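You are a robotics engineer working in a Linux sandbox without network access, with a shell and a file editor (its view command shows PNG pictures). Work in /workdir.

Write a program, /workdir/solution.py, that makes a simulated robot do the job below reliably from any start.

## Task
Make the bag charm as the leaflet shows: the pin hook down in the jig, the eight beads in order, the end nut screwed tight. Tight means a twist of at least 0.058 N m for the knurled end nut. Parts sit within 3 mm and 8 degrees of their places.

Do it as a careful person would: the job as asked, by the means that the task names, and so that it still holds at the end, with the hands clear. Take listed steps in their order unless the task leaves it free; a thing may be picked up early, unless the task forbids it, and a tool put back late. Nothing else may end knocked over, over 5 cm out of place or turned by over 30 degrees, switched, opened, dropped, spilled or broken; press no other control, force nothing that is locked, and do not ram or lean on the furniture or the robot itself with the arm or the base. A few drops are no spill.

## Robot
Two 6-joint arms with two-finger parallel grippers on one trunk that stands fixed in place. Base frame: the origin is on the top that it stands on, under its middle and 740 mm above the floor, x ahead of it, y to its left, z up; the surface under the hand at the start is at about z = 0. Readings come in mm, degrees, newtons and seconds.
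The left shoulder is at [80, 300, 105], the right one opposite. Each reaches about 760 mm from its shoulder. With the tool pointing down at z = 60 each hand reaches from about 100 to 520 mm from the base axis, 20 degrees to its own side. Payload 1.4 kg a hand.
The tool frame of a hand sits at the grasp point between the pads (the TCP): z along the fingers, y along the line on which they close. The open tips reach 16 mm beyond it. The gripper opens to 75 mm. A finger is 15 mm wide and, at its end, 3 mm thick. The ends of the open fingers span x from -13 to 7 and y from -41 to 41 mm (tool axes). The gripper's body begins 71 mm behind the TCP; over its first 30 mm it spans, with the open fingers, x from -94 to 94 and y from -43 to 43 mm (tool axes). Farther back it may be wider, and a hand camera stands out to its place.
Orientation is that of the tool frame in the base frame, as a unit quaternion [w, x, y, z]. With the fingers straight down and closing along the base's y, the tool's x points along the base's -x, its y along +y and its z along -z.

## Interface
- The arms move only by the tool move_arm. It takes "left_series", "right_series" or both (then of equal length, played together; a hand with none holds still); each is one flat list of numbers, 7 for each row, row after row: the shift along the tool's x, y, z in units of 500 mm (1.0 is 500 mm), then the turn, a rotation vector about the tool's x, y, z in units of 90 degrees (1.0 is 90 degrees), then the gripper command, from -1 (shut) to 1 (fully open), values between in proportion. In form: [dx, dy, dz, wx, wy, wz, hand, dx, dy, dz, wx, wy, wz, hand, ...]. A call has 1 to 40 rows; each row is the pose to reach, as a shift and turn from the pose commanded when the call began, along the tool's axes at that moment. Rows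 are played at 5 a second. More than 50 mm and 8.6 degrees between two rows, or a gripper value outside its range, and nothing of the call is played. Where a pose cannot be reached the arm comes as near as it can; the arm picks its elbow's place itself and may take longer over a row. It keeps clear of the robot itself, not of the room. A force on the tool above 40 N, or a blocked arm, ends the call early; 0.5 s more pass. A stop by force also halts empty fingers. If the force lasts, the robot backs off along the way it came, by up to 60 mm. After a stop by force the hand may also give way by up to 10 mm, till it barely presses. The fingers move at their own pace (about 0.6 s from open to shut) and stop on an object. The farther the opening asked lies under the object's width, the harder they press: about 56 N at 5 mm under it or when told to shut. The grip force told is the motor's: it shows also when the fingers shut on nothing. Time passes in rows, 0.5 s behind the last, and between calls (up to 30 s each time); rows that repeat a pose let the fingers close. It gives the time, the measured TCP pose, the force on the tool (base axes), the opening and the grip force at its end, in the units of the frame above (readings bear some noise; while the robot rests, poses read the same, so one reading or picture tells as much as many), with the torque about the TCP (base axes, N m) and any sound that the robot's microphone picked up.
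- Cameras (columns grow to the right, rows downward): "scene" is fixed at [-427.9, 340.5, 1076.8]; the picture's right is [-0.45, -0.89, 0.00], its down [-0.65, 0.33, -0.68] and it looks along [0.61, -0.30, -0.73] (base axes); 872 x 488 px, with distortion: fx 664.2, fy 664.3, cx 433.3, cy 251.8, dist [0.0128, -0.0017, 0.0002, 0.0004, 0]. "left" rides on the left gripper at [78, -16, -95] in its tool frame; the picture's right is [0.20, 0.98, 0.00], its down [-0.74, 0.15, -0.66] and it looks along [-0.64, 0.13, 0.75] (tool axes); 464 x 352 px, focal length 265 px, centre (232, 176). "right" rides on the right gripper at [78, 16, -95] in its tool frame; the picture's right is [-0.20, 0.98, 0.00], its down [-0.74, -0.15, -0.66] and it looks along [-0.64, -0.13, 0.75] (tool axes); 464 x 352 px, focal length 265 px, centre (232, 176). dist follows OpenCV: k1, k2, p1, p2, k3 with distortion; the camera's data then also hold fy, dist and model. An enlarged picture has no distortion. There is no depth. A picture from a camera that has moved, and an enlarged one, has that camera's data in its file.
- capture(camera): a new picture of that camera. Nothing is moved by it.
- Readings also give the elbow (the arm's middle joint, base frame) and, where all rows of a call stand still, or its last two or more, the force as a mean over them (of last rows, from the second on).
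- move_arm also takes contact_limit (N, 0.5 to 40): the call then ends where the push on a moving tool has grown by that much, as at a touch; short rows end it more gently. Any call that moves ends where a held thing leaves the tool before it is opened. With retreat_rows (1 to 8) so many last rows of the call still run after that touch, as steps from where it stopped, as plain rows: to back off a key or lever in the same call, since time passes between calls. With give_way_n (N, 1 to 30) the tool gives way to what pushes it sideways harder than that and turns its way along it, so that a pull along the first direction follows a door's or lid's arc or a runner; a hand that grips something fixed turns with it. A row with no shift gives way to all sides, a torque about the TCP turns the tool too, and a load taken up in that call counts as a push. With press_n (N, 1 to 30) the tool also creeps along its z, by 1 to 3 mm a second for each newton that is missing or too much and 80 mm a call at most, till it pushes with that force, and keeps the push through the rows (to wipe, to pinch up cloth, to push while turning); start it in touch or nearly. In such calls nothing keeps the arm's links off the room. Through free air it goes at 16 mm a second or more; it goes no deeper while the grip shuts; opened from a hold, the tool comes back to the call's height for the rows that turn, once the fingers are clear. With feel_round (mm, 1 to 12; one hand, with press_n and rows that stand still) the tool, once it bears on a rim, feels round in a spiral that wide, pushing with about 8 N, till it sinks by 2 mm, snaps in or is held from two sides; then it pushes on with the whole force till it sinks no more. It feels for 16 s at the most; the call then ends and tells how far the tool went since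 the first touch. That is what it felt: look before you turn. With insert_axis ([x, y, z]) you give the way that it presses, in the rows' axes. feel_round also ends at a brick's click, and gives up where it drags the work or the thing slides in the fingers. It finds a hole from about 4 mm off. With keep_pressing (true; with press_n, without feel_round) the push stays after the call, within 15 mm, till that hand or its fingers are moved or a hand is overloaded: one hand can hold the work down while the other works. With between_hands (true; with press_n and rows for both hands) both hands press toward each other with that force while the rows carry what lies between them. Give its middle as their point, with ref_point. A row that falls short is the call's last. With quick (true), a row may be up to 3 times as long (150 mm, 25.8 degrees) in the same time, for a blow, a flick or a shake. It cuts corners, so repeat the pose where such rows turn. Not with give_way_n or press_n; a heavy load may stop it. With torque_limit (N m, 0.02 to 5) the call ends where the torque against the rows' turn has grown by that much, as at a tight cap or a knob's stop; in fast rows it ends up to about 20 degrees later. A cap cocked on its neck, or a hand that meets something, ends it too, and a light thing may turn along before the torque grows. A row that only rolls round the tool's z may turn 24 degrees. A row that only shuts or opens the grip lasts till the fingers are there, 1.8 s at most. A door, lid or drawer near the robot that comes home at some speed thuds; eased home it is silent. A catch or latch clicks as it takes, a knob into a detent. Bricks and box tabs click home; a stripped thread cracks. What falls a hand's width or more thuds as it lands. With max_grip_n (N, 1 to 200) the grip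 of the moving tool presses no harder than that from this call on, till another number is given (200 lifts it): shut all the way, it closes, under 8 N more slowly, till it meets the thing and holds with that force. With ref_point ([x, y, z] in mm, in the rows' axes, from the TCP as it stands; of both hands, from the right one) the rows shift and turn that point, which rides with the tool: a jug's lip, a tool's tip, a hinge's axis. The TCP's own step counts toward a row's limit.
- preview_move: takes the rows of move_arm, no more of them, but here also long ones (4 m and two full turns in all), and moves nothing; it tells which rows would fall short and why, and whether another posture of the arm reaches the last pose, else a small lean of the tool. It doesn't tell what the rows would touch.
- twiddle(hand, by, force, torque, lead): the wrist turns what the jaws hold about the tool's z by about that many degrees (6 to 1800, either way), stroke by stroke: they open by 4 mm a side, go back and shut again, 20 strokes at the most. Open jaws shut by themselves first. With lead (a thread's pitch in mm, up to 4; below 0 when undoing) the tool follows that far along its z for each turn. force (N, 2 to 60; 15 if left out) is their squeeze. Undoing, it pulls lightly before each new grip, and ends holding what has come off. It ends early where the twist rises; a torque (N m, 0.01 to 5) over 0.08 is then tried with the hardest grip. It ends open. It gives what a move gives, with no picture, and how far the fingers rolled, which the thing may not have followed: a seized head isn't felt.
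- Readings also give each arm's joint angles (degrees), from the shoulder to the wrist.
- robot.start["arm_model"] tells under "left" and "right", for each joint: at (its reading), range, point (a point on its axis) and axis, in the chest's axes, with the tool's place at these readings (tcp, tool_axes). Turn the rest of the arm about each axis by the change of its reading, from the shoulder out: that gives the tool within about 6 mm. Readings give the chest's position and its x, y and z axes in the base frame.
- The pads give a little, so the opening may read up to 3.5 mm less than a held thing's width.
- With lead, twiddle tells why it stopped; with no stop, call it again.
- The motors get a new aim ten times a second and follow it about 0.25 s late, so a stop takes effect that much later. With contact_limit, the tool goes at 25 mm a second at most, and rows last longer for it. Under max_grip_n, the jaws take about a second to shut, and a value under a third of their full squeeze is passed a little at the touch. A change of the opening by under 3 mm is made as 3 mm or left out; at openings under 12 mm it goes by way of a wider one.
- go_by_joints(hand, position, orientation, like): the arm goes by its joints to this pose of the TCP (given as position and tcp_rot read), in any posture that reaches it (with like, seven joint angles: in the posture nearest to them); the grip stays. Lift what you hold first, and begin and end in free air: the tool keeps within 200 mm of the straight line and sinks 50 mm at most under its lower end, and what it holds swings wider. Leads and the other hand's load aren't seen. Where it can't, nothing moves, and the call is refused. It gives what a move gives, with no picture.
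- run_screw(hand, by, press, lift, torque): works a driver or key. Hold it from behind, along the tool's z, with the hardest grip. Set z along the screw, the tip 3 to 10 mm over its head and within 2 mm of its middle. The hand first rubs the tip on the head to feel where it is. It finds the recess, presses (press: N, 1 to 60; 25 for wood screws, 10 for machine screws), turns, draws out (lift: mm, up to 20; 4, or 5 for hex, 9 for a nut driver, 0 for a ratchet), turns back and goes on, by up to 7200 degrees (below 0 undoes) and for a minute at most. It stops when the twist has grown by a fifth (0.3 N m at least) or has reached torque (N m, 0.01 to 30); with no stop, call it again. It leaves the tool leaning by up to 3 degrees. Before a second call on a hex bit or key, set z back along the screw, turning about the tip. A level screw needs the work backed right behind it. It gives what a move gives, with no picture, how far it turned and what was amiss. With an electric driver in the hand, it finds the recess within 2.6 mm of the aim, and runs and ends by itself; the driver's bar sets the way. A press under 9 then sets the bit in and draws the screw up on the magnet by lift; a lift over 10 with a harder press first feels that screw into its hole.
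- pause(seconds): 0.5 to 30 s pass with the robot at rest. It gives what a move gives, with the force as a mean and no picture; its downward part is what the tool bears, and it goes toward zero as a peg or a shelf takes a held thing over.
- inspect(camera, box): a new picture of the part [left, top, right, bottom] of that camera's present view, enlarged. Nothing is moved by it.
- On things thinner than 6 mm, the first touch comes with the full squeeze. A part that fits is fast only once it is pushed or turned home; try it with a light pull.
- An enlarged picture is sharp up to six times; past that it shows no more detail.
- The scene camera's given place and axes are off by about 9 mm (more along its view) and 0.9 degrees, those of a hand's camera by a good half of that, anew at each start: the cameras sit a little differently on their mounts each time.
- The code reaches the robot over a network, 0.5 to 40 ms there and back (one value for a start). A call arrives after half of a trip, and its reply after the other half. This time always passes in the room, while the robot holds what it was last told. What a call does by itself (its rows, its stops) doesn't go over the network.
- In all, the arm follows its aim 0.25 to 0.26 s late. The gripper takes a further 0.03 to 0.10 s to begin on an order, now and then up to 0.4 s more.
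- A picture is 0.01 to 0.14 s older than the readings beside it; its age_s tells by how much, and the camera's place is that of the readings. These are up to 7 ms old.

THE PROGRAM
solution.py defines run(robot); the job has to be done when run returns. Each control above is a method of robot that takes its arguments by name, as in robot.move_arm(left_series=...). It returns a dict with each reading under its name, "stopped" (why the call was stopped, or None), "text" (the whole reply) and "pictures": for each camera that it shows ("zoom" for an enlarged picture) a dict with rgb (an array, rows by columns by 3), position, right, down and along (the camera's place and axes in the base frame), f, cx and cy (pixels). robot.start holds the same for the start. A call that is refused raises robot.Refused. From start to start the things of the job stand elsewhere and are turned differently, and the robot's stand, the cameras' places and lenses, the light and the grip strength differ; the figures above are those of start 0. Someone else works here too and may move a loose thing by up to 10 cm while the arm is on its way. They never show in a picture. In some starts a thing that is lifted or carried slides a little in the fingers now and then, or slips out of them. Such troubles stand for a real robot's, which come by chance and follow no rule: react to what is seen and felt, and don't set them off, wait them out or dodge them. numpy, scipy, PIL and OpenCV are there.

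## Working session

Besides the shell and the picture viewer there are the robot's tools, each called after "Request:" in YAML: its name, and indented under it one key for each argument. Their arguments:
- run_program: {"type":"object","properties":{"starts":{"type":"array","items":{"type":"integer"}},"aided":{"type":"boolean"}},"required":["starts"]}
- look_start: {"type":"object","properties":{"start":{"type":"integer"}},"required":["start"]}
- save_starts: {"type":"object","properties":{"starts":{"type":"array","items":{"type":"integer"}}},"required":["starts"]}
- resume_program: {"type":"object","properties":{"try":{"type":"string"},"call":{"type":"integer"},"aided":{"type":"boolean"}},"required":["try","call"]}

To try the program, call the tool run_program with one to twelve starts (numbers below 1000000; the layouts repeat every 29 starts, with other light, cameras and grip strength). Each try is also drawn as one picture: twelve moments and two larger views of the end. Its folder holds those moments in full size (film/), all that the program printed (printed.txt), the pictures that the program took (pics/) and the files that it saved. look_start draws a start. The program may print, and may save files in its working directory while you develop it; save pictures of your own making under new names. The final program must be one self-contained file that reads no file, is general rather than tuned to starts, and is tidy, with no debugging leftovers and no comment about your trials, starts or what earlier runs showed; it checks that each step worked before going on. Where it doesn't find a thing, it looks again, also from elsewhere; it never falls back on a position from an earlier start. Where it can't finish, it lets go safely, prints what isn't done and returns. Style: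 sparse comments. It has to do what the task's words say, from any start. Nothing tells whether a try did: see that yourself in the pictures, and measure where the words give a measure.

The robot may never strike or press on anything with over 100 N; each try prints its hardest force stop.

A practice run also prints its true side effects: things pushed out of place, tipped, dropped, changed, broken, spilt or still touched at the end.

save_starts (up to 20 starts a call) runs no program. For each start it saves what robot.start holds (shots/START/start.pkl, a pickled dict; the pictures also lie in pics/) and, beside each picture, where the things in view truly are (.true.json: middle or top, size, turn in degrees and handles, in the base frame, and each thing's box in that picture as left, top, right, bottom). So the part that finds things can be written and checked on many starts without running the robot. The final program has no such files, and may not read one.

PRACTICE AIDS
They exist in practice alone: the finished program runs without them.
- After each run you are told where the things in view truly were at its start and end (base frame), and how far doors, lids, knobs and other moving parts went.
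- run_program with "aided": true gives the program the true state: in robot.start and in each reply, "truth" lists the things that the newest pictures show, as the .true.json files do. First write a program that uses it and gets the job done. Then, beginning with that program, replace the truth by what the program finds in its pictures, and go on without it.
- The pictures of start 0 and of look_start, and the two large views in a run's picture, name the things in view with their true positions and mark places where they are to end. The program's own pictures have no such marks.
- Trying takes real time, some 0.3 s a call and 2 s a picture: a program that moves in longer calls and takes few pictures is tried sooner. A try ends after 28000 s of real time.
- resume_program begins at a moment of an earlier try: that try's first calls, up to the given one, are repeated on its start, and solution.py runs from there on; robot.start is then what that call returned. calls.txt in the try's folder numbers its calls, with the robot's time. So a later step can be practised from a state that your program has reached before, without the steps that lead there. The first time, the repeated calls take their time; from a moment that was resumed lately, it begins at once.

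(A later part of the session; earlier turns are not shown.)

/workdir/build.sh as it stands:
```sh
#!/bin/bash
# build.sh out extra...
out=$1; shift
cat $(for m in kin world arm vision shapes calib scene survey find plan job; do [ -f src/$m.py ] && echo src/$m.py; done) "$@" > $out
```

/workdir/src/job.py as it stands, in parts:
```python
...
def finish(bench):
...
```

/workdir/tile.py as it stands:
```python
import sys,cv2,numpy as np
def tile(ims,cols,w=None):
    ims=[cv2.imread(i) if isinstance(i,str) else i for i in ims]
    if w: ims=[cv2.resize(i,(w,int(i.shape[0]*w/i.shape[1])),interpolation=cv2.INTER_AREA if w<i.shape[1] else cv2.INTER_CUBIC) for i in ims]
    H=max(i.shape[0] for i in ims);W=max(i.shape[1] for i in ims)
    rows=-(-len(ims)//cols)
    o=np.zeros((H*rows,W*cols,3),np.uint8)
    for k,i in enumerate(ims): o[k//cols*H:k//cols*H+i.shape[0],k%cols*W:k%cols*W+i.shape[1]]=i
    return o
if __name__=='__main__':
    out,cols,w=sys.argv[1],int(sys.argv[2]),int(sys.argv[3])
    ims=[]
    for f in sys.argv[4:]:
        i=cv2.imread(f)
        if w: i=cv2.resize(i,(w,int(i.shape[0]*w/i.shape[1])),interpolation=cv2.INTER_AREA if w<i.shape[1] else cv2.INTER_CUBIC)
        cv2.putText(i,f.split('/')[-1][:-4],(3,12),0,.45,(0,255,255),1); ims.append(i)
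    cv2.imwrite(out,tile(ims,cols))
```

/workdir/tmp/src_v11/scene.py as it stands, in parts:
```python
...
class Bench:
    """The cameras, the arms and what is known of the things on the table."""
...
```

```bash
cd /workdir; cat src/scene.py
```

```text
# --------------------------------------------------------------- the bench

class Part:
    def __init__(self, kind, pose):
        self.kind, (self.p, self.R) = kind, pose
        self.placed = False

    @property
    def pose(self):
        return self.p, self.R

    def spheres(self):
        return np.array([[0, 0, 0, 0.6 * max(self.kind.width, self.kind.height)]])

    def distance(self, points):
        x, y, z = np.moveaxis((points - self.p) @ self.R, -1, 0)
        half = self.kind.width / 2
        if self.kind.square:
            return to_box(np.stack([x, y, z], -1), 0, 0.0, half)
        d = np.stack([np.hypot(x, y) - half + 2, np.abs(z) - self.kind.height / 2 + 2], -1)
        return norm(np.maximum(d, 0)) + np.minimum(d.max(-1), 0) - 2


class Pin(Part):
    def __init__(self, pose):
        super().__init__(PIN, pose)

    def spheres(self):
        return np.array([(0, 0, z, 9) for z in np.arange(-19, PIN_TIP, 16)])

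    def at(self, z):
        return self.p + z * self.R[:, 2]

    def distance(self, points):
        hook = to_box((points - self.p) @ self.R, -12.5 * UP, 0.0, np.array([8.8, 6, 15.5]))
        return np.minimum(hook, to_rod(points, self.p, self.at(PIN_TIP), 1.5))


def to_fixture(points, pose, boxes):
    """Distance to boxes (x, y, half length, half width, height) that stand on the table."""
    local = (points - pose[0]) @ pose[1]
    return np.min([to_box(local, np.array([x, y, 0]), 0.0, np.array(half)) for x, y, *half in boxes], 0)


BOARD_BOXES = [(0, 0, 85, 60, 10)] + [(x, y, 1.5, 1.5, 16) for x in (-55, 0, 55) for y in (-30, 30)]
CLUTTER_TOP = 85.0
WALL = 535.0        # how far behind the jig the wall runs, on the leaflet's side
JIG_BOXES = [(0, 0, 40, 25, JIG_TOP), (0, 0, 62, 13, 3), (-51, 0, 5, 5, 6), (51, 0, 5, 5, 6)]
REST_BOXES = [(0, 0, 65, 20, 6), (-50, 0, 5, 20, 25), (50, 0, 5, 20, 25)]


def coarse_spheres(side, q):
    centres, radii = arm_spheres(*chain(side, q), hand_spheres(side, 75))
    keep = (radii > 8) | (np.arange(len(radii)) % 5 == 0)
    return centres[..., keep, :], radii[keep]


def between_arms(side, q, others_q):
    """How far two arms are from where the robot's own guard would keep them apart."""
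    (centres, radii), (others, sizes) = coarse_spheres(side, q), coarse_spheres(OTHER[side], others_q)
    return ((norm(centres[..., None, :] - others) - sizes).min(-1) - radii).min(-1) - 52


def leeway(arm, q, other=None, daring=0.0):
    """How far the arm is from where the robot's own guard, going by the motors' angles, would halt it."""
    centres, radii = coarse_spheres(arm.side, q)
    hand, reach = centres[..., :-10, :], radii[:-10] - daring
    gaps = [to_rod(centres, *post) - radii - margin + min(daring, 20) for post, margin in zip(POSTS, (20, 16))] + [to_feet(hand) - reach - 16]
    gaps += [to_rod(hand, *post) - reach - 28 for post in POSTS[2:]]
    gaps.append((norm(hand[..., None, :] - centres[..., None, -3:, :]) - radii[-3:]).min(-1) - reach - 10)
    wrist = chain(arm.side, q)[0][..., 3:4, :] - shoulder(arm.side)
    gaps.append(np.sum(wrist * (spin(2, q[..., :1]) @ X), -1) - 45)     # over the shoulder a pose does not settle the joints
    column = shoulder(arm.side) * [1, -1, 1]
    gaps.append(to_rod(centres, column, column + 180 * UP, 40) - radii - 48 + daring)
    return np.minimum(np.concatenate(gaps, -1).min(-1), between_arms(arm.side, q, other.joints) + daring if other else np.inf)


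class Bench:
    """The cameras, the arms and what is known of the things on the table."""

    def __init__(self, robot):
        self.robot = robot
        self.arms = {side: Arm(robot, side) for side in SIDE}
        self.scene = FixedCamera(robot.start["pictures"]["scene"])
        self.cameras = [self.scene] + list(self.arms.values())
        self.tables = {}
        for camera in self.cameras:
            self.note_table(camera, robot.start["pictures"][camera.side]["rgb"])
        self.leaflet, self.leaflet_doubt = None, 0.0
        self.boards, self.jig, self.rest, self.clutter = [], None, None, None
        self.pin, self.parts, self.views = None, [], []
        self.grasp, self.tight, self.daring = None, False, 0.0
        self.setbacks, self.rng = 0, np.random.default_rng(0)

    def whim(self, count=None):
        """Noise on merits that grows with the setbacks in a step, so that it is not tried the same way again."""
        return self.rng.normal(0, 0.08 * min(max(self.setbacks - 1, 0), 4), count)

    def other(self, arm):
        return self.arms[OTHER[arm.side]]

    def add(self, part):
        if part.kind is PIN:
            self.pin = part
        else:
            self.parts.append(part)

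    def remove(self, part):
        self.pin = None if part is self.pin else self.pin
        self.parts = [other for other in self.parts if other is not part]

    def charm(self):
        """The parts that are in place, from the pin up."""
        return [part for part in [self.pin] + self.parts if part is not None and part.placed]

    def stack_top(self):
        """How far up the pin the beads reach."""
        return COLLAR + sum(part.kind.height for part in self.charm()[1:] if part.kind is not NUT)

    def levels(self, low):
        """The shapes and heights of the collar and the parts on the pin that reach above low."""
        parts = [(part.kind, (part.p - self.pin.p)[2]) for part in self.charm()[1:]]
        return [(DISC, 0.0)] * bool(low < COLLAR) + [(kind.shape, z) for kind, z in parts if z + kind.height / 2 > low]

    def note_table(self, camera, rgb):
        colour = table_colour(rgb)
        if colour is not None:
            self.tables.setdefault(camera.side, []).append(colour)

    def make_view(self, camera, picture):
        seen = self.tables.get(camera.side) or sum(self.tables.values(), [])
        view = View(camera, picture, np.median(seen, 0))
        view.hands = [(arm, view.joints if arm is camera else arm.joints, arm.opening) for arm in self.arms.values()]
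        view.update()
        return view

    def capture(self, camera):
        picture = self.robot.capture(camera=camera.side)["pictures"][camera.side]
        self.note_table(camera, picture["rgb"])
        return self.make_view(camera, picture)

    def zoom(self, camera, uv, factor):
        size = np.array(self.robot.start["pictures"][camera.side]["rgb"].shape[1::-1])
        half = size / (2 * np.clip(factor, 1, 6))
        uv = np.clip(uv, half, size - half)
        box = np.r_[uv - half, uv + half].round(2).tolist()
        return self.make_view(camera, self.robot.inspect(camera=camera.side, box=box)["pictures"]["zoom"])

    def close_up(self, camera, place, radius):
        """An enlarged picture of what lies within radius of a place."""
        picture = self.robot.start["pictures"][camera.side]
        eye, axes = camera.camera_pose(camera.joints)
        v = (place - eye) @ axes
        uv = v[:2] / v[2] * picture["f"] + [picture["cx"], picture["cy"]]
        return self.zoom(camera, uv, len(picture["rgb"]) / 2 / (radius * picture["f"] * norm(v) / v[2] ** 2))

    def robot_mask(self, view):
        """The pixels in which the robot may show."""
        mask = np.zeros(view.rgb.shape[:2], bool)
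        for arm, q, opening in view.hands:
            mask |= paint_spheres(view, *arm.spheres(q, opening))
        for a, b, radius in POSTS:
            mask |= paint_spheres(view, np.linspace(a, b, int(norm(b - a) / 25) + 2), np.full(99, radius))
        if view.camera is self.scene:
            dark = cv2.blur(view.rgb[..., 0], (5, 5)) < 0.6 * np.exp(view.table[0])
            size = int(view.f / 35)
            mask |= cv2.dilate(cv2.erode(dark.astype(np.uint8), np.ones((size, size))), np.ones((2 * size,) * 2)) > 0
        return mask

    def hidden(self, view):
        return self.robot_mask(view) | paint_hull(view, leaflet_points(*self.leaflet, self.leaflet_doubt / 2))

    def note_leaflet(self, views, doubt):
        self.leaflet, self.leaflet_doubt = find_leaflet(views, [self.robot_mask(view) for view in views]), doubt

    def fixtures(self):
        found = [(board, BOARD_BOXES) for board in self.boards] + [(self.jig, JIG_BOXES), (self.rest, REST_BOXES)]
        return [(pose, boxes) for pose, boxes in found if pose is not None]

    def ground(self, p):
        """The level of what lies under a point."""
        under = [boxes[0][4] for pose, boxes in self.fixtures() if to_fixture(p * [1, 1, 0], pose, boxes[:1]) < 0]
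        return max(under, default=0.0)

    def distance(self, points, without=()):
        """From points to the nearest thing that is not an arm."""
        foot, yaw = self.leaflet
        slide = spin(2, yaw) @ X * self.leaflet_doubt
        d = [to_leaflet(points, foot + s * slide, yaw) - self.leaflet_doubt / 4 for s in (-1, 1)]
        d += [to_feet(points, 20.0 if self.daring < 20 else 3.0), points[..., 2] - (CLUTTER_TOP if self.clutter is None else 0)]
        d = np.min(d, 0)
        if self.jig is not None:
            centre, R = self.jig
            d = np.minimum(d, WALL - (points - centre) @ R[:, 1] * np.sign((foot - centre) @ R[:, 1]))
        low = points[..., 2] < 90
        for pose, boxes in self.fixtures():
            if not any(pose is thing for thing in without):
                near = low & (norm(points - pose[0]) < 190)
                d[near] = np.minimum(d[near], to_fixture(points[near], pose, boxes))
        if self.clutter is not None and self.daring < 20 and not any(self.clutter is thing for thing in without):
            d = np.minimum(d, np.hypot(Mosaic.at(self.clutter, points), np.maximum(points[..., 2] - CLUTTER_TOP, 0)))
        for thing in self.parts + [self.pin]:
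            if thing is not None and not any(thing is other for other in without):
                near = norm(points - thing.p) < (260 if thing is self.pin else 90)
                d[near] = np.minimum(d[near], thing.distance(points[near]))
        return d

    def clearance(self, arm, q, opening=None, without=()):
        """The least gap between the arm and anything else: as it is, or empty at the given opening."""
        if opening is None:
            hand = np.r_[hand_spheres(arm.side, max(arm.opening, arm.grip)), arm.load]
        else:
            hand = hand_spheres(arm.side, opening)
        centres, radii = arm_spheres(*arm.links(q), hand)
        room = (self.distance(centres[..., :-3, :], without) - 1.15 * radii[:-3]).min(-1)
        other = None if any(self.other(arm) is thing for thing in without) else self.other(arm)
        if other:
            bulky = (radii > 8) | (np.arange(len(radii)) % 5 == 0)
            room = np.minimum(room, (self.to_arm(other, centres[..., bulky, :]) - radii[bulky]).min(-1) - 15)
        for refused in arm.refused:
            room = np.minimum(room, 8 * (np.abs(q - refused).max(-1) / DEG - 4))
        return np.minimum(room, 4 * leeway(arm, q, other, self.daring))

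    def to_arm(self, arm, points, q=None):
        centres, radii = arm.spheres(arm.joints if q is None else q, arm.opening)
        bulky = (radii > 5) | (np.arange(len(radii)) % 5 == 0)
        return (norm(points[..., None, :] - centres[bulky]) - radii[bulky]).min(-1)

    def sight(self, eyes, target, arms, without=(), skip=5.0):
        """How clear the lines from eyes to the target are: the least gap beside them, per distance from it."""
        steps = skip + np.array([0, 3, 7, 12, 20, 30, 45, 60, 80, 100, 125, 150, 180, 220, 270, 330, 400, 480])
        steps = np.minimum(steps, norm(eyes - target)[..., None] - 40)
        points = target + unit(eyes - target)[..., None, :] * steps[..., None]
        gaps = np.min([self.distance(points, without)] + [self.to_arm(arm, points) for arm in arms], 0)
        return (gaps / np.minimum(steps, 60)).min(-1)

    def make_room(self, arm, q, margin):
        """Parks the other arm if it is empty and in the way of these joint angles, or of any in a row of them."""
        other = self.other(arm)
        if not len(other.load) and (self.clearance(arm, q) < np.minimum(self.clearance(arm, q, without=[other]), margin)).any():
            self.park(other, q)

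    def way(self, arm, q, margin):
        return find_path(arm.joints, q, lambda qs: self.clearance(arm, qs), margin)

    def steer(self, arm, q, margin):
        """Takes the arm to these joint angles if a way keeps the margin, slower on a tight one."""
        path = self.way(arm, q, margin)
        if path:
            arm.follow(path[1:], min(1.7 * margin, 36.0))
        return bool(path)

    def travel(self, arm, q, margin=22.0, grip=None):
        """Takes the arm to these joint angles and this grip; the other arm gives way if it has to."""
        if grip is not None and grip < arm.grip:
            arm.set_grip(grip)
        self.make_room(arm, q, margin)
        if not self.steer(arm, q, margin):
            if not len(self.other(arm).load):
                self.park(self.other(arm), q)
            if not any(self.steer(arm, q, share * margin) for share in (0.8, 0.5)):
                raise Trouble("no clear way for the arm")
        if grip is not None and grip > arm.grip:
            arm.set_grip(grip)

    def polar_pose(self, arm, inward, radius, height, swing, tilt):
        """Joints for a pose given about the shoulder (degrees), drawn in until it is clear; or None."""
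        direction = -SIDE[arm.side] * inward * DEG
        radii = np.arange(radius, 130, -20.0)
        points = shoulder(arm.side) * [1, 1, 0] + radii[:, None] * (spin(2, direction) @ X) + height * UP
        q, room = arm.reach(points, orient(direction - SIDE[arm.side] * swing * DEG, tilt * DEG))
        good = np.flatnonzero((room > 4) & (self.clearance(arm, q) > 18))
        return q[good[0]] if len(good) else None

    def park(self, arm, others_goal=None):
        """Folds the arm beside its foot, or else stretches it away, clear of where the other arm is to go."""
        other = self.other(arm)
        goals = np.reshape([] if others_goal is None else others_goal, (-1, 6))
        for radius, inward in itertools.product((190, 370), (-60, -80, -30, 0, 30, 60, -110, 90)):
            q = self.polar_pose(arm, inward, radius, 190, 0, 15 if radius < 300 else 25)
            if q is None:
                continue
            centres, radii = arm.spheres(q, arm.opening)
            if all((self.to_arm(other, centres, goal) - radii).min() > 65 for goal in goals):
                if np.abs(q - arm.joints).max() < 3 * DEG or self.steer(arm, q, 22.0) or self.steer(arm, q, 11.0):
                    return
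                raise Trouble("no clear way for the arm")
        if len(goals) and leeway(other, goals, arm, self.daring).min() < min(-10, leeway(other, goals, None, self.daring).min()):
            other.refused.append(goals[-1])
            raise Trouble("the arms are in each other's way")

    def viewpoint(self, arm, target, merit, ranges, without, skip):
        """The merit of the best place for the arm's camera, how clear the sight is there, and its joint angles.

        Where room is short, the target may come to lie at a side of the picture.
        """
        other = self.other(arm)
        busy = len(other.load) > 0
        sides = (0, -0.62, 0.62) if busy or self.setbacks else 0
        heading, tilt, far, side = grid(np.arange(0, 360, 10) * DEG, np.arange(-20, 75, 10) * DEG, ranges, sides)
        R, (place, axes) = orient(heading, tilt), arm.camera_in_tool()
        way = np.einsum("nij,nj->ni", R @ axes, unit(side[:, None] * X + [0, -0.17, 1]))
        eye = target - far[:, None] * way
        q, room = arm.reach(eye - R @ place, R)
        keep = (room > 6) & ((eye - R @ place)[:, 2] > 60)
        keep[keep] = self.clearance(arm, q[keep], 75, [] if busy else [other]) > 22
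        if not keep.any():
            return -np.inf, -1, None
        q, eye, far, way, side = q[keep], eye[keep], far[keep], way[keep], side[keep]
        clear = np.minimum(self.sight(eye, target, [other] * busy, without, skip), 0.15)
        score = merit(-way) + 8 * clear - far / 700 - side ** 2 - 0.15 * np.abs(q - arm.joints).max(1) + self.whim(len(q))
        best = np.argsort(-score)[:40]
        if busy:
            score[best] += self.clearance(arm, np.linspace(arm.joints, q[best], 9)[1:-1], 75).min(0) > 5
        return score.max(), clear[score.argmax()], q[score.argmax()]

    def look(self, target, merit, ranges=(190, 240, 300, 370), without=(), skip=5.0, either=False):
        """Points an empty hand's camera at the target from the direction with most merit; gives that arm.

        The arm that is better placed is taken if it sees the target clearly, unless either is asked for.
        """
        options = {}
        for arm in sorted(self.arms.values(), key=lambda arm: abs(norm((target - shoulder(arm.side))[:2]) - 300)):
            if not len(arm.load) and (either or all(clear < 0.1 for _, clear, _ in options.values())):
                options[arm] = self.viewpoint(arm, target, merit, ranges, without, skip)
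        arm = max(options, key=lambda arm: options[arm][0])
        (_, clear, q), other = options[arm], self.other(arm)
        if q is None:
            raise Trouble("no place to look from")
        if self.sight(arm.camera_pose(q)[0], target, [other], without, skip) < clear - 0.01:
            self.park(other, q)
        if np.abs(q - arm.joints).max() > 4 * DEG or arm.grip < 70:
            self.travel(arm, q, grip=75)
        return arm
```

```bash
cd /workdir; cat src/find.py; grep -n "#\|\"\"\"" src/shapes.py | cut -c1-170
```

```text
# ---------------------------------------------------------- finding things

def resting_poses(kind, p):
    if kind.square:
        return upright_poses(kind, p)
    slants = [(0, 0)] + [(tilt, yaw) for tilt, step in ((25, 60), (50, 36), (70, 30)) for yaw in range(0, 360, step)]
    return [(p, spin(2, yaw * DEG) @ spin(1, tilt * DEG)) for tilt, yaw in slants + [(90, y) for y in range(0, 180, 15)]]


def lowest(kind, pose):
    return pose[0][2] + (kind.shape.points @ pose[1][2]).min()


def levelled(kind, R):
    """The axes, set exactly upright or lying where they nearly are."""
    z = R[:, 2]
    if kind.square:
        z = R[:, np.abs(R[2]).argmax()]
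    flat = min((np.sign(z[2]) * UP, unit(z * [1, 1, 0])), key=lambda way: -way @ z)
    return turn(np.cross(z, flat)) @ R if flat @ z > np.cos(6 * DEG) else R


def settle(bench, view, kind, pose):
    """Slides a pose along the line of sight until the part rests on what lies under it."""
    p, R = pose[0], levelled(kind, pose[1])
    ray = unit(p - view.eye)
    options = {level: p + ray * (level - lowest(kind, (p, R))) / ray[2] for level in (0, REST_TOP, BOARD_TOP, JIG_TOP)}
    level = min(options, key=lambda z: norm(options[z] - p) + 40 * (bench.ground(options[z]) != z))
    return options[level], R


def has_colour(view, kind, pose):
    """Whether what shows inside the part's outline is coloured like it."""
    p, R = pose
    rim = trace(outline(p + kind.shape.points @ R.T, view.eye), 2.0)[0]
    points = np.concatenate([p + share * (rim - p) for share in (0.25, 0.5, 0.7, 0.85)])
    points = points[view.inside(view.project(points)) & ~view.covered(points)]
    if len(points) < 10:
        return False
    colours = sample(view.colours(), view.project(points))
    if kind is NUT:
        return all(bead_coloured(colours, name).mean() < 0.25 for name in ("teal", "purple", "orange", "pink", "green", "gold"))
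    if kind.name == "white":
        return (is_tint(colours, "grey", 0.25) & (colours[:, 0] > 0)).mean() > 0.35
    return bead_coloured(colours, kind.name).mean() > (0.1 if kind.name == "gold" else 0.25)


def knurling(view, kind, pose):
    """How plainly the nut's ribs show at this pose, up to 1."""
    if kind is not NUT:
        return 0.0
    _, uv, normals, _ = seen_edges(view, KNURL, pose)
    return np.sum(sample(edge_field(view, 1), uv) * doubled(normals)) / (len(uv) + 10) if len(uv) else 0.0


def is_shown(view, kind, fit):
    least = 0.27 if knurling(view, kind, fit.pose) > 0.53 else {"nut": 0.41, "white": 0.4, "gold": 0.33}.get(kind.name, 0.25)
    plain_disc = kind.name == "gold" and fit.score > 0.55   # it mirrors what is round it, so its colour varies
    return fit.score > least and fit.shown > 0.5 and fit.one_sided < 0.55 and (plain_disc or has_colour(view, kind, fit.pose))


def recognise(bench, view, kind, place, reach, count=5):
    """The fit of a resting part near a place, or None; count poses are tried besides the upright one."""
    grain = max(0.5, 1.2 * view.depth(place) / view.f)
    poses, tipped = resting_poses(kind, place), Group(kind.shape, KNURL) if kind is NUT else kind.shape
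    matches = match(view, kind.shape, poses[:1], reach, grain) + match(view, tipped, poses[1:], reach, grain, count)
    fits = [Fit([view], kind.shape, pose, [6, 6, 6, 0.25, 0.25, 0.25], reach=2.4 * grain) for _, pose in matches]
    fits = [fit for fit in fits if is_shown(view, kind, fit) and -12 < lowest(kind, fit.pose) - bench.ground(fit.p) < 14]
    if not fits:
        return None
    best = max(fits, key=lambda fit: fit.evidence + 5 * (abs(fit.R[2, 2]) > 0.99) + 50 * knurling(view, kind, fit.pose))
    best.p, best.R = settle(bench, view, kind, best.pose)
    return best


def hole_contrast(view, part, direction):
    """How much the middle of a part's face differs from the rest of that face."""
    face, axes = part.p + direction * part.kind.height / 2, axes_along(direction)
    colours = view.colours()
    core, rest = (sample(colours, view.project(face + np.concatenate([ring(r, 0, 16) for r in radii]) @ axes.T))
                  for radii in ((0.6, 1.3, 2.0), (4.0, 5.0)))
    return float(np.percentile(norm(core - np.median(rest, 0)), 70) - np.median(norm(rest - np.median(rest, 0))))


def find_hole(bench, part, view):
    """Turns the nut's or the cube's axes so that the hole opens at its lower end."""
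    x, y, z = part.R.T
    faces = sorted([x, y, z, -x, -y, -z] if part.kind.square else [z, -z], key=lambda face: -face[2])
    for _ in range(4):
        for face in list(faces):
            centre = part.p + face * part.kind.height / 2
            if (face @ unit(view.eye - centre) > 0.3 and bench.sight(view.eye, centre, [], [part], 3.0) > 0.15
                    and not view.covered(centre[None])[0]):
                holed = hole_contrast(view, part, face) > 0.2
                faces = [face] if holed else [f for f in faces if f @ face < 0.5 and (f @ face > -0.5 or not part.kind.square)]
                if all(abs(f @ faces[0]) > 0.5 for f in faces) and len(faces) < (3 if part.kind.square else 2):
                    across = min((x, y, z), key=lambda axis: abs(axis @ faces[0]))
                    part.R = np.c_[across, np.cross(-faces[0], across), -faces[0]]
                    return
        open_faces = [f for f in faces if f[2] > -0.5]
        face = max(open_faces or faces, key=lambda f: bench.sight(part.p + 200 * unit(f + UP), part.p + 8 * f, [], [part], 3.0))
        arm = bench.look(part.p + 8 * face, lambda way: 2 * np.minimum(way @ face, 0.7), without=[part], skip=3.0)
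        view = bench.close_up(arm, part.p, 22)
        fit = search(view, part.kind.shape, [part.pose], 8, [4, 4, 4, 0.03, 0.03, 0.03])
        if fit:
            view.slide(part.p - fit.p)
    raise Trouble(f"the hole of the {part.kind.name} part was not seen")


def slanting(tried):
    """The merit of looking down at half a right angle, from another side than before."""
    return lambda way: -2 * np.abs(way[:, 2] - 0.7) - sum(np.maximum(way @ other - 0.6, 0) * 3 for other in tried)


def examine(bench, part):
    """Looks at a resting part from near and corrects its pose; tells whether it is there."""
    tried, found, one_way = [], [], part.kind.square or part.kind is NUT
    while len(tried) < 2 + bool(found) and all(fit.score < (0.4 if one_way else 0.58) for fit, _ in found):
        view = bench.close_up(bench.look(part.p, slanting(tried), without=[part]), part.p, 28)
        tried.append(unit(view.eye - part.p))
        fit = recognise(bench, view, part.kind, part.p, 12, 24)
        if fit:
            found.append((fit, view))
    if found:
        fit, view = max(found, key=lambda pair: pair[0].score)
        part.p, part.R = fit.pose
        if one_way:
            find_hole(bench, part, view)
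    return bool(found)


def on_an_edge(bench, place):
    """Whether a place is on the outline of a fixture or of the clutter, where spots show that are no parts."""
    outlines = [to_box((place - p) @ R, 0, 0.0, np.array([*boxes[0][2:4], 999])) for (p, R), boxes in bench.fixtures()]
    return np.abs(outlines).min() < 7 or Mosaic.at(bench.clutter, place) < 20 or to_feet(place) < 8


def candidates(bench, kind, views, near):
    """Places where the views show something that may be this part and is not yet accounted for."""
    masks = [bench.hidden(view) for view in views]
    blobs = np.reshape([view.on_level(uv, 12) for view, mask in zip(views, masks)
                        for name, uv, _ in colour_blobs(view, mask) if name == kind.name], (-1, 3))
    blobs = [np.median(blobs[members], 0) for members in clusters(blobs, 15, 6)] if len(blobs) else []
    spots = sorted(Mosaic(views, masks, 13).spots(120), key=lambda spot: on_an_edge(bench, spot))
    x, y = grid([-64, -21, 21, 64], [-40, 0, 40])
    cells = [place for p, R in bench.boards for place in p + np.c_[x, y, 0 * x + 19] @ R.T]
    things, fresh = [part.p for part in bench.parts], []
    for place in blobs + spots + cells:
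        above = place[None] * [1, 1, 0] + 20 * UP
        if (all(norm(place[:2] - p[:2]) > 15 for p in things) and min(norm(place - shoulder(side)) for side in SIDE) < 740
                and bench.distance(above, bench.parts + bench.boards)[0] > 2):
            things.append(place)
            fresh.append(place)
    if near is not None:
        fresh.sort(key=lambda place: norm(place[:2] - near[:2]) > 130)
    return fresh[:12] + [place for place in fresh[12:] if bench.ground(place) == BOARD_TOP or kind is NUT][:30]


def hunt(bench, kind, views, near, moves):
    """Checks the candidates in close-ups, first from the scene camera, then from up to moves places of an arm."""
    places = candidates(bench, kind, views, near)
    for move in range(moves + 1):
        if not places:
            break
        try:
            camera = bench.look(places[0], slanting([]), (240, 300, 370), skip=15.0) if move else bench.scene
        except Trouble:
            places.pop(0)
            continue
        whole = bench.zoom(camera, (0, 0), 1)
        hidden, checked = bench.hidden(whole), [0]
        for number, place in enumerate(places):
            uv = whole.project(place)
            if whole.inside(uv, 25) and not hidden[int(uv[1]), int(uv[0])] and (not move or norm(place - whole.eye) < 400):
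                checked.append(number)
                fit = recognise(bench, bench.close_up(camera, place, 40), kind, place, 24)
                if fit and all(norm(fit.p - part.p) > 12 for part in bench.parts):
                    bench.parts.append(Part(kind, fit.pose))
                    return bench.parts[-1]
        places = [place for number, place in enumerate(places) if not move or number not in checked]
    return None


def fresh_views(bench, near):
    """Yields ever wider sets of views: around the place where a thing was lost, then of the whole table."""
    if near is None:
        yield bench.views
    else:
        views = []
        for _ in range(3):
            arm = bench.look(near, slanting([unit(view.eye - near) for view in views]), (300, 370), skip=30.0)
            views.append(bench.capture(arm))
        yield views
    for poses in (OUTSKIRTS, SURVEY + OUTSKIRTS):
        views = list(look_round(bench, poses))
        yield views + scene_tiles(bench)


def find_part(bench, kind, near=None):
    for views in fresh_views(bench, near):
        part = hunt(bench, kind, views, near, 5)
        if part:
            return part
    raise Trouble(f"a {kind.name} part was not found")


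def lay_pin(bench, view, pose):
    """The pose of a pin that shows like this and rests on its rest or on the ground."""
    p, R = pose
    uv = view.project(np.array([p, p + PIN_TIP * R[:, 2]]))
    ends = view.on_level(uv, PIN_RESTING)
    if bench.rest is None or to_fixture(ends.mean(0) * [1, 1, 0], bench.rest, REST_BOXES[:1]) > 0:
        ends = np.array([view.on_level(at, bench.ground(view.on_level(at, 10)) + r) for at, r in zip(uv, (6, 1.3))])
    return ends[0], turn(np.cross(R[:, 2], unit(ends[1] - ends[0]))) @ R


def lying_pin(middle, way, roll=0.0):
    return middle - 60 * way, np.c_[UP, np.cross(way, UP), way] @ spin(2, roll)


def rolled(views, pose):
    """The fit of the hook at that turn about the pin's length at which it shows best."""
    p, R = pose
    fits = [Fit(views, HOOK, (p, R @ spin(2, roll * DEG)), [0.3] * 3 + [0.005, 0.005, 0.04], R, reach=0.8)
            for roll in range(-90, 90, 10)]
    return max(fits, key=lambda fit: fit.score)


def examine_pin(bench, middle, way):
    """Looks for the pin about a place, along a direction either way; notes its pose and tells whether it is there."""
    tried = []
    poses = [lying_pin(middle, spin(2, yaw * DEG) @ way * sense, roll)
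             for yaw in np.arange(-6, 7, 1.5) for sense in (-1, 1) for roll in (0, np.pi / 2)]
    for _ in range(2):
        arm = bench.look(middle, lambda ways: slanting(tried)(ways) - np.abs(ways @ way), (300, 370), [bench.pin], 12.0)
        whole = bench.close_up(arm, middle, 120)
        tried.append(unit(whole.eye - middle))
        fits = [search(whole, shape, poses, 40, [6, 6, 6, 0.05, 0.05, 0.05], grain=0.7, count=5) for shape in (PIN.shape, PIN_ENDS)]
        if None in fits:
            continue
        p, R = lay_pin(bench, whole, max(fits, key=lambda fit: fit.score).pose)
        arm = bench.look(p, lambda ways: slanting([])(ways) - 2 * np.abs(ways @ R[:, 2] + 0.4), without=[bench.pin], skip=12.0)
        near = bench.close_up(arm, p, 40)
        for reach in (12, 28):
            fit = search(near, SHANK, [(p, R)], reach, [3, 3, 3, 0.003, 0.01, 0.01], R[:, [2, 0, 1]])
            hook = fit and rolled([near], fit.pose)
            if hook and min(hook.score, fit.score) > 0.25 and abs(hook.R[:, 1] @ unit(near.eye - p)) > 0.2:
                bench.pin = Pin(lay_pin(bench, near, hook.pose))
                return True
    return False


def streaks(bench, views):
    """The middles and directions of thin straight streaks on the table, the plainest first."""
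    found = []
    for view in views:
        mosaic = Mosaic([view], [bench.hidden(view)], 4)
        odd = mosaic.oddness() * cv2.erode(mosaic.seen.astype(np.uint8), np.ones((5, 5)))
        free = to_fixture(mosaic.places, bench.jig, JIG_BOXES) > 10
        found += mosaic.rectangles(odd * free, np.array([60, 2.6]), 3)
    lines = []
    for score, (p, R) in sorted(found, key=lambda line: -line[0]):
        if score > 0.04 and all(norm(across(p - q, way)) > 15 or abs(R[:, 0] @ way) < 0.98 for q, way in lines):
            lines.append((p + 4 * UP, R[:, 0]))
    return lines


def find_pin(bench, near=None):
    if bench.pin is not None:
        near = bench.pin.at(60)
        if examine_pin(bench, near, unit(bench.pin.R[:, 2] * [1, 1, 0])):
            return
    elif near is None and bench.rest is not None:
        near = bench.rest[0] + PIN_RESTING * UP
        if examine_pin(bench, near, bench.rest[1][:, 0]):
            return
    bench.pin = None
    for views in fresh_views(bench, near):
        if any(examine_pin(bench, *line) for line in streaks(bench, views)[:4]):
            return
    raise Trouble("the pin was not found")
3:# ------------------------------------------------- shapes and their fitting
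18:    """Evenly spaced points and directions along a line through corners."""
29:    """The corners of a convex body's outline as seen from the eye."""
36:    """A convex body with lines on its faces, given as (corners, normal of the face; None on a round side)."""
51:    """A round wire along corners, with a radius at each."""
65:    """Lines along the axis on the side of a cylinder that faces the eye."""
94:    """Solids at heights on one axis, seen from above; those from the blank one on only hide the others."""
113:    """A body of revolution from its upper half's (radius, height) pairs, ending at the flat's rim."""
143:    """A block whose edges are chamfered by a millimetre."""
177:# the pin's origin lies under its collar, its z runs to the tip and its x across the hook
197:    """Which points the fingers or body of a hand at this pose hide from the eye."""
213:    """World points of a shape's visible edges, their picture positions and normals there."""
224:    """Edge direction as a doubled-angle vector of up to unit length, at a lower resolution."""
242:    """The best of these poses, each slid across the view by up to reach, but not off a plane; grain is mm a cell."""
267:    """How far along each normal the likeliest edge lies, and how clear it is (0 to 1)."""
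284:    """A shape's pose, fitted to the edges in some views.
287:    """
325:    """The best fit that grows from the best matches; None if the shape is out of view."""
```

```bash
cd /workdir; cat > src/entry.py <<'E'


def run(robot):
    finish(Bench(robot))
E
./build.sh tmp/final.py src/entry.py; python - <<'E'
import ast,re,collections
src=open('/workdir/tmp/final.py').read(); t=ast.parse(src)
uses=collections.Counter()
for n in ast.walk(t):
    if isinstance(n,ast.Name) and isinstance(n.ctx,ast.Load): uses[n.id]+=1
    if isinstance(n,ast.Attribute) and isinstance(n.ctx,ast.Load): uses[n.attr]+=1
    if isinstance(n,ast.Constant) and isinstance(n.value,str): uses[n.value]+=1
for n in ast.walk(t):
    if isinstance(n,(ast.FunctionDef,ast.ClassDef)) and not uses[n.name] and not n.name.startswith('__'): print('unused def',n.name,n.lineno)
    if isinstance(n,ast.Attribute) and isinstance(n.ctx,ast.Store) and not uses[n.attr]: print('unused attr',n.attr,n.lineno)
    if isinstance(n,(ast.Import,ast.ImportFrom)):
        for a in n.names:
            if not uses[a.asname or a.name]: print('unused import',a.name)
for n in t.body:
    if isinstance(n,ast.Assign):
        for m in ast.walk(n):
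            if isinstance(m,ast.Name) and isinstance(m.ctx,ast.Store) and not uses[m.id]: print('unused global',m.id,n.lineno)
for f in ast.walk(t):
    if isinstance(f,ast.FunctionDef):
        loads={n.id for n in ast.walk(f) if isinstance(n,ast.Name) and isinstance(n.ctx,ast.Load)}
        st={n.id for n in ast.walk(f) if isinstance(n,ast.Name) and isinstance(n.ctx,ast.Store)}|{a.arg for a in f.args.args}
        u=st-loads-{'_','self','cls'}
        if u: print('unused local',f.name,u)
# default params never passed
calls=collections.defaultdict(list)
for n in ast.walk(t):
    if isinstance(n,ast.Call):
        nm=n.func.id if isinstance(n.func,ast.Name) else n.func.attr if isinstance(n.func,ast.Attribute) else None
        calls[nm].append(n)
for c in ast.walk(t):
  for f in getattr(c,'body',[]) if isinstance(getattr(c,'body',None),list) else []:
    if isinstance(f,ast.FunctionDef) and f.args.defaults:
        nm=c.name if f.name=='__init__' else f.name
        args=[a.arg for a in f.args.args if a.arg not in('self','cls')]
        for i,a in list(enumerate(args))[len(args)-len(f.args.defaults):]:
            passed=[len(k.args)>i or any(isinstance(x,ast.Starred) for x in k.args) or any(kw.arg in (a,None) for kw in k.keywords) for k in calls[nm]]
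            if not any(passed): print('never passed',nm,a)
            elif all(passed) and not any(any(isinstance(x,ast.Starred) for x in k.args) or any(kw.arg is None for kw in k.keywords) for k in calls[nm]): print('always passed',nm,a)
L=src.split('\n'); print(len(L), collections.Counter(min(len(l)//10*10,200) for l in L if len(l)>=120))
E
```

```text
unused def run 2920
unused attr misfit 1118
unused local picture_joints {'picture'}
always passed match grain
always passed adjust tips
always passed find_part near
always passed lying_pin roll
always passed placing merit
never passed colours blur
never passed Mark yaw
never passed Mark level
never passed Mark doubt
never passed Sighting distance
always passed sight without
always passed sight skip
2922 Counter({120: 43, 130: 5, 140: 1})
```

```bash
cd /workdir; cat tmp/ds.py | head -70; cat tmp/ed.py; awk 'length>125 {print FILENAME": "FNR": "length}' src/{kin,world,arm,vision,shapes,calib,scene,survey,find,plan,job}.py
```

```text
import sys,pickle,json,time,types,glob;sys.path.insert(0,'/workdir');sys.path.insert(0,'/workdir/tmp')
from tile import tile
from lib import *
import lib
np.set_printoptions(precision=2,suppress=True,linewidth=200)
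RUNS={int(r.split('start')[1]):r for r in glob.glob('/workdir/runs/00[78]_start*')}
NAME={'gold':'gold','teal':'teal','white':'white','large':'orange','purple':'purple','knurled':'nut','pink':'pink','green':'green','black':'black'}
def things(s):
    T=[]
    for c in ('scene','left','right'):
        for t in json.load(open(f'/workdir/shots/{s%29}/pics/000_{c}.true.json'))['things']:
            if not any(u['name']==t['name'] and u['centre']==t['centre'] for u in T): T.append(t)
    return T
def truth(s):
    T=things(s)
    return [(NAME[t['name'].split()[0]],np.array(t['centre']),t['tilt'],t['yaw']) for t in T if t['name'].split()[0] in NAME]
def load(s):
    D=pickle.load(open(RUNS[s]+'/log.pkl','rb'))
    b=Bench(types.SimpleNamespace(start=D['start'])); cams={c.side:c for c in b.cameras}; V=[]
    for e in D['log']:
        if e['tag']=='survey': b.note_table(cams[e['side']],cv2.imdecode(e['png'],1))
    for e in D['log']:
        v=View.__new__(View); v.camera=cams[e['side']]; v.table=np.median(b.tables[e['side']],0); v.rgb=cv2.imdecode(e['png'],1); v.f=e['f']; v.centre=e['centre']; v.size=np.array(v.rgb.shape[1::-1]); v.joints=e['joints']; v.fields={}
        v.hands=[]
        for arm,(c,r) in zip(b.arms.values(),e['arms']):
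            op=e.get('opening',75); H=hand_spheres(arm.side,op)[:,:3]; C=c[:len(H)]
            R=Rotation.align_vectors(C-C.mean(0),H-H.mean(0))[0].as_matrix(); p=C.mean(0)-R@H.mean(0)
            v.hands.append((arm,v.joints if arm is v.camera else ik(arm.side,p,R)[0],op))
        v.update(); v.e=e; v.tag=e['tag']; V.append(v)
    b.leaflet,_=find_leaflet([V[0]]); b.leaflet_doubt=30
    return b,V
def draw(v,shape,pose,im=None,col=(0,255,0),k=1):
    if im is None: im=cv2.resize(v.rgb[...,::-1],None,fx=k,fy=k,interpolation=cv2.INTER_CUBIC)
    for u in seen_edges(v,shape,pose)[1]*k: im[int(u[1]):int(u[1])+1+(k>1),int(u[0]):int(u[0])+1+(k>1)]=col
    return im
def crop(im,uv,r,w=200):
    return cv2.resize(cv2.getRectSubPix(im,(int(2*r),int(2*r)),(float(uv[0]),float(uv[1]))),(w,w),interpolation=cv2.INTER_CUBIC)
def rough(s):
    b,V=load(s)
    b.tips=[t for t in [fingertip(v,v.e['s']) for v in V if v.tag=='finger' and v.e['s']] if t]
    blobs=[(v,k,uv) for v in V if v.tag in('tile','survey') for k,uv,_ in colour_blobs(v,b.hidden(v))]
    beads=calibrate_roughly(b.cameras,blobs,b.tips)
    for v in V: v.update()
    return b,V,beads
def fine(b,V,beads,use_truth=None,dist=False):
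    S=[]
    for v in V:
        if v.tag not in('blob','tile'): continue
        for k,m in beads:
            p=m.state[:3]
            if not v.inside(v.project(p),14*v.f/v.depth(p)): continue
            poses=[(p,spin(2,a*DEG)) for a in (np.arange(0,90,10) if k.name in('purple','green') else [0])]
            f=search(v,k.shape,poses,6,[20,20,20,.01,.01,1] if v.tag=='blob' else [5,5,5,.01,.01,1],count=2)
            if f is None or f.score<.35: continue
            s=Sighting(v,m,v.project(f.p),.5,distance=norm(f.p-v.eye) if dist and v.tag=='blob' else None); s.view=v; s.fit=f; s.kind=k; S.append(s)
    for k,m in beads: m.level=rest_level(k,m.state[2]-2); m.doubt=.5
    adjust(b.cameras,S,b.tips)
    for v in V: v.update()
    return S
def cal(s):
    b,V=load(s); C=pickle.load(open(f'/workdir/tmp/cal{s}.pkl','rb'))
    for c,e in zip(b.cameras,C['errors']): c.errors=e
    for v in V: v.update()
    return b,V,C
def load2(run):
    D=pickle.load(open(glob.glob(f'/workdir/runs/{run}')[0]+'/log.pkl','rb')); S=D['state']
    b=Bench(types.SimpleNamespace(start=D['start'])); cams={c.side:c for c in b.cameras}; V=[]
    for c,e in zip(b.cameras,S['errors']): c.errors=e
    b.leaflet,b.leaflet_doubt,b.boards,b.jig,b.rest,b.tables=[S[k] for k in('leaflet','doubt','boards','jig','rest','tables')]
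    b.parts=[Part(KINDS[k],(p,R)) for k,p,R in S['parts']]
def sub(path, old, new):
    path='/workdir/src/'+path+'.py'
    s=open(path).read(); assert s.count(old)==1,(path,old,s.count(old)); open(path,'w').write(s.replace(old,new))
def replace_def(path, name, new):
    import re
    path='/workdir/src/'+path+'.py'; s=open(path).read()
    m=re.search(r'^( *)(def|class) %s\b.*?\n(?=\n*(\1|)\S|\Z)'%name, s, re.S|re.M); ind=m.group(1)
    lines=s[m.start():].split('\n'); n=1
    while n<len(lines) and (not lines[n].strip() or lines[n].startswith(ind+' ')): n+=1
    while not lines[n-1].strip(): n-=1
    open(path,'w').write(s[:m.start()]+new.strip('\n')+'\n'+'\n'.join(lines[n:]))
src/shapes.py: 273: 131
src/shapes.py: 280: 129
src/shapes.py: 303: 129
src/calib.py: 45: 130
src/calib.py: 60: 126
src/calib.py: 95: 136
src/calib.py: 110: 131
src/scene.py: 70: 142
src/scene.py: 77: 126
src/scene.py: 192: 128
src/scene.py: 242: 128
src/scene.py: 290: 129
src/find.py: 44: 128
src/find.py: 61: 126
src/find.py: 97: 127
src/find.py: 103: 128
src/find.py: 240: 132
src/find.py: 244: 127
src/plan.py: 255: 126
src/job.py: 30: 127
src/job.py: 39: 126
src/job.py: 182: 129
src/job.py: 483: 129
```

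```bash
cd /workdir; sed -n 140,328p src/shapes.py
```

```text
def slotted_block(half_x, half_y, height, slot):
    """A block whose edges are chamfered by a millimetre."""
    rims = [rectangle(half_x - a, half_y - b, height - 1) for a, b in ((0, 1), (1, 0))]
    lines = [(rims[0][[1, 2]], X), (rims[0][[0, 3]], -X), (rims[1][[2, 3]], Y), (rims[1][[0, 1]], -Y)]
    points = np.concatenate(rims + [rim * [1, 1, 0] for rim in rims] + [rectangle(half_x - 1, half_y - 1, height)])
    return Solid(points, lines + [(rectangle(*slot, height), UP)], 1.5)


class Kind:
    def __init__(self, name, shape, width, height, count):
        self.name, self.shape, self.count = name, shape, count
        self.width, self.height = width, height
        self.square = name in ("purple", "green")


KINDS = {kind.name: kind for kind in (
    Kind("gold", turned_part([(9, 3.3), (7.85, 4.5)]), 18, 9, 2),
    Kind("teal", barrel(8.45, 6.5, 10), 17, 20, 2),
    Kind("white", ball(10, 5.5, 9), 20, 18, 2),
    Kind("orange", ball(12.4, 6.25, 11.55), 25, 23, 1),
    Kind("purple", cube(8.5, 1.0), 17, 17, 1),
    Kind("nut", turned_part([(7.55, 6.35), (6.35, 7.6)], holes=()), 15, 15, 1),
    Kind("pink", ball(10, 5.5, 9), 20, 18, 1),
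    Kind("green", cube(8.5, 1.0), 17, 17, 1),
    Kind("black", barrel(8.45, 6.5, 10), 17, 20, 1))}
ORDER = ["gold", "teal", "white", "orange", "white", "purple", "teal", "gold"]
NUT, KNURL = KINDS["nut"], Ribs(7.5, 5.0)

BOARD_TOP, JIG_TOP, REST_TOP = 10.0, 33.5, 6.0
BOARD_HALF, JIG_HALF, REST_HALF = np.array([[85.0, 60.0], [40.0, 25.0], [65.0, 20.0]])
BOARD = block(*BOARD_HALF, BOARD_TOP, 5.0)
JIG = slotted_block(*JIG_HALF, JIG_TOP, (9.35, 3.0))
REST = block(*REST_HALF, REST_TOP, 2.5)
LYING_FLAT = [8, 8, 0.01, 1e-4, 1e-4, 0.15]

# the pin's origin lies under its collar, its z runs to the tip and its x across the hook
COLLAR, PIN_TIP, HOOK_END, PIN_RESTING = 3.0, 146.5, -28.0, 21.5
LOOP = np.array([(1.2, 0, -1.5), (3.5, 0, -4.2), (7, 0, -14), (7, 0, -20.6), (4, 0, -25.1), (0, 0, -26.25)])
HOOK = Wire(np.r_[LOOP, LOOP[-2::-1] * [-1, 1, 1]], 1.8, 0.6)
DISC = Solid(np.r_[ring(6, 0), ring(6, COLLAR)], [(ring(6, 0), -UP), (ring(6, COLLAR), UP)], 0.6)
POINT = Solid(np.r_[ring(1.5, -10), ring(1.5, -2.5), ring(0.45, 0)], [], 0.25)


def rod(low, high, gap=1.2):
    return Wire(np.array([low, high])[:, None] * UP, 1.5, gap)


SHANK = Group(DISC, rod(COLLAR + 2, PIN_TIP - 10), Raised(POINT, PIN_TIP))
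PIN_ENDS = Group(HOOK, DISC, rod(COLLAR + 2, PIN_TIP - 10, 4.0), Raised(POINT, PIN_TIP))
PIN = Kind("pin", Group(HOOK, SHANK), 3, PIN_TIP, 1)
FINGER = np.array([(-0.2, -2, -0.9), (-11, -2, -0.9), (0.5, -2, -14), (-22.5, -2, -14), (0, -0.1, 0), (0, 1, 0),
                   (-0.1, 1.2, -0.9), (1, 2.8, -14), (-21, 2.8, -14), (-11, 1.2, -0.9)])


def behind_fingers(eye, points, pose, opening):
    """Which points the fingers or body of a hand at this pose hide from the eye."""
    p, R = pose
    eye, points = (eye - p) @ R, (points - p) @ R
    hidden = np.zeros(len(points), bool)
    for sign, out in itertools.product((-1, 1), (0.4, 2, 5, 9, 14, 20)):
        share = (sign * (opening / 2 + out) - eye[1]) / (points[:, 1] - eye[1] + 1e-9)
        x, _, z = (eye + share[:, None] * (points - eye)).T
        thick = np.interp(z, [-60, -8, 16], [30, 6, 3])
        hidden |= ((share > 0) & (share < 1) & (z < 17) & (z > -70) & (out < thick)
                   & (x < 7.5 - 0.06 * z) & (x > np.interp(z, [-60, -30, 17], [-70, -41, -5])))
    share = (-62 - eye[2]) / (points[:, 2] - eye[2] + 1e-9)
    x, y, _ = (eye + share[:, None] * (points - eye)).T
    return hidden | ((share > 0) & (share < 1) & (x < 14) & (x > -95) & (np.abs(y) < 50))


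def seen_edges(view, shape, pose):
    """World points of a shape's visible edges, their picture positions and normals there."""
    p, R = pose
    points, directions = shape.edges((view.eye - p) @ R)
    points, directions = p + points @ R.T, directions @ R.T
    uv = view.project(points)
    along = unit(view.project(points + 0.1 * directions) - uv)
    keep = view.inside(uv, 3) & ~view.covered(points)
    return points[keep], uv[keep], along[keep] @ [[0, 1], [-1, 0]], keep.mean()


def edge_field(view, shrink):
    """Edge direction as a doubled-angle vector of up to unit length, at a lower resolution."""
    if shrink not in view.fields:
        image = view.rgb.astype(np.float32)
        if shrink > 1:
            image = cv2.resize(image, None, fx=1 / shrink, fy=1 / shrink, interpolation=cv2.INTER_AREA)
        image = cv2.GaussianBlur(image, (0, 0), 0.8 if shrink > 1 else 1.1)
        light = image.mean(2, keepdims=True) + 30
        dx, dy = (cv2.Sobel(image, -1, *order) / (8 * light) for order in ((1, 0), (0, 1)))
        xx, yy, xy = (dx * dx).sum(2), (dy * dy).sum(2), (dx * dy).sum(2)
        view.fields[shrink] = np.stack([xx - yy, 2 * xy], -1) / (xx + yy + 0.035 ** 2)[..., None]
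    return view.fields[shrink]


def doubled(normals):
    return np.c_[normals[:, 0] ** 2 - normals[:, 1] ** 2, 2 * normals[:, 0] * normals[:, 1]]


def match(view, shape, poses, reach, grain=0.5, count=3, plane=None):
    """The best of these poses, each slid across the view by up to reach, but not off a plane; grain is mm a cell."""
    if view.depth(poses[0][0]) < 30:
        return []
    scale = view.f / view.depth(poses[0][0])
    shrink = max(1, int(round(grain * scale)))
    r = int(np.ceil(reach * scale / shrink))
    field = np.pad(edge_field(view, shrink), ((r, r + 1), (r, r + 1), (0, 0)))
    windows = np.lib.stride_tricks.sliding_window_view(field, (2 * r + 1, 2 * r + 1), (0, 1))
    shifts = shrink * (np.indices((2 * r + 1, 2 * r + 1)).reshape(2, -1).T[:, ::-1] - r)
    found = []
    for p, R in poses:
        _, uv, normals, _ = seen_edges(view, shape, (p, R))
        if len(uv) < 12:
            continue
        column, row = (uv / shrink).astype(int).T
        scores = np.einsum("nc,ncij->ij", doubled(normals).astype(np.float32), windows[row, column]) / (len(uv) + 25)
        cells = np.arange(len(shifts)) if plane else [scores.argmax()]
        places, scores = view.eye + view.ray(view.project(p) + shifts[cells]) * norm(p - view.eye), scores.ravel()[cells]
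        if plane:
            scores -= np.abs((places - plane[0]) @ plane[1]) > 2
        found.append((float(scores.max()), (places[scores.argmax()], R)))
    return sorted(found, key=lambda f: -f[0])[:count]


def edge_offsets(view, uv, normals, reach):
    """How far along each normal the likeliest edge lies, and how clear it is (0 to 1)."""
    if "smooth" not in view.fields:
        view.fields["smooth"] = cv2.GaussianBlur(view.rgb.astype(np.float32), (0, 0), 0.7)
    step = max(0.5, reach / 12)
    steps = np.arange(-int(reach / step) - 2, int(reach / step) + 3) * step
    across = normals @ [[0, 1], [-1, 0]]
    at = uv[:, None, None] + steps[:, None, None] * normals[:, None, None] + np.array([[-1.5], [0], [1.5]]) * across[:, None, None]
    profile = sample(view.fields["smooth"], at).mean(2)
    slope = norm(profile[:, 2:] - profile[:, :-2]) / (2 * step) / (profile.mean((1, 2))[:, None] + 30)
    before, middle, after = slope[:, :-2], slope[:, 1:-1], slope[:, 2:]
    clear = middle ** 2 / (middle ** 2 + 0.03 ** 2) * ((middle >= before) & (middle > after))
    pick = (clear * middle ** 0.3 * np.exp(-(steps[2:-2] / reach) ** 2)).argmax(1)
    a, b, c = (v[np.arange(len(uv)), pick] for v in (before, middle, after))
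    return steps[2:-2][pick] + step * np.clip(0.5 * (a - c) / (a - 2 * b + c - 1e-9), -0.5, 0.5), clear[np.arange(len(uv)), pick]


class Fit:
    """A shape's pose, fitted to the edges in some views.

    It is held to the prior pose by spread: shifts and turns along and about the given axes.
    """

    def __init__(self, views, shape, pose, spread, axes=np.eye(3), prior=None, reach=1.2):
        self.p, self.R = pose
        prior = pose if prior is None else prior
        hold = np.kron(np.eye(2), axes.T) / np.asarray(spread, float)[:, None]
        for share in (1, 1, 0.6, 0.4, 0.25, 0.2, 0.2):
            rows, wants = [hold], [-hold @ np.r_[self.p - prior[0], rotvec(self.R @ prior[1].T)]]
            support, facings, self.shown = [], [np.zeros((10, 2))], 0.0
            for view in views:
                points, uv, normals, shown = seen_edges(view, shape, self.pose)
                if len(points) < 8:
                    continue
                scale = view.f / view.depth(points)
                span = max(2.0, reach * share * scale.mean())
                offset, clear = edge_offsets(view, uv, normals, span)
                push = normals @ view.axes[:, :2].T - np.sum(normals * (uv - view.centre), 1)[:, None] / view.f * view.axes[:, 2]
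                weight = np.sqrt(clear / (1 + (offset / (0.35 * span)) ** 2)) / max(1.0, 0.12 * scale.mean())
                rows.append(np.c_[push, np.cross(points - self.p, push)] * (scale * weight)[:, None])
                wants.append(offset * weight)
                facing = np.sum(sample(edge_field(view, 1), uv + offset[:, None] * normals) * doubled(normals), 1)
                support.append(np.maximum(facing, 0) * np.exp(-(offset / max(1.0, 0.2 * scale.mean())) ** 2))
                facings.append(doubled(normals))
                self.shown = max(self.shown, shown)
            rows = np.concatenate(rows)
            self.doubt = np.linalg.inv(rows.T @ rows)
            change = self.doubt @ (rows.T @ np.concatenate(wants))
            self.p, self.R = self.p + change[:3], turn(change[3:]) @ self.R
        support = np.concatenate([np.zeros(10)] + support)
        self.one_sided = norm(support @ np.concatenate(facings)) / (support.sum() + 1e-9)
        self.score, self.evidence = support.mean(), (support - 0.3).sum()

    @property
    def pose(self):
        return self.p, self.R


def search(view, shape, poses, reach, spread, axes=np.eye(3), grain=0.5, count=3, others=(), plane=None):
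    """The best fit that grows from the best matches; None if the shape is out of view."""
    fits = [Fit([view, *others], shape, pose, spread, axes, reach=2.4 * grain)
            for _, pose in match(view, shape, poses, reach, grain, count, plane)]
    return max(fits, key=lambda fit: fit.evidence, default=None)
```

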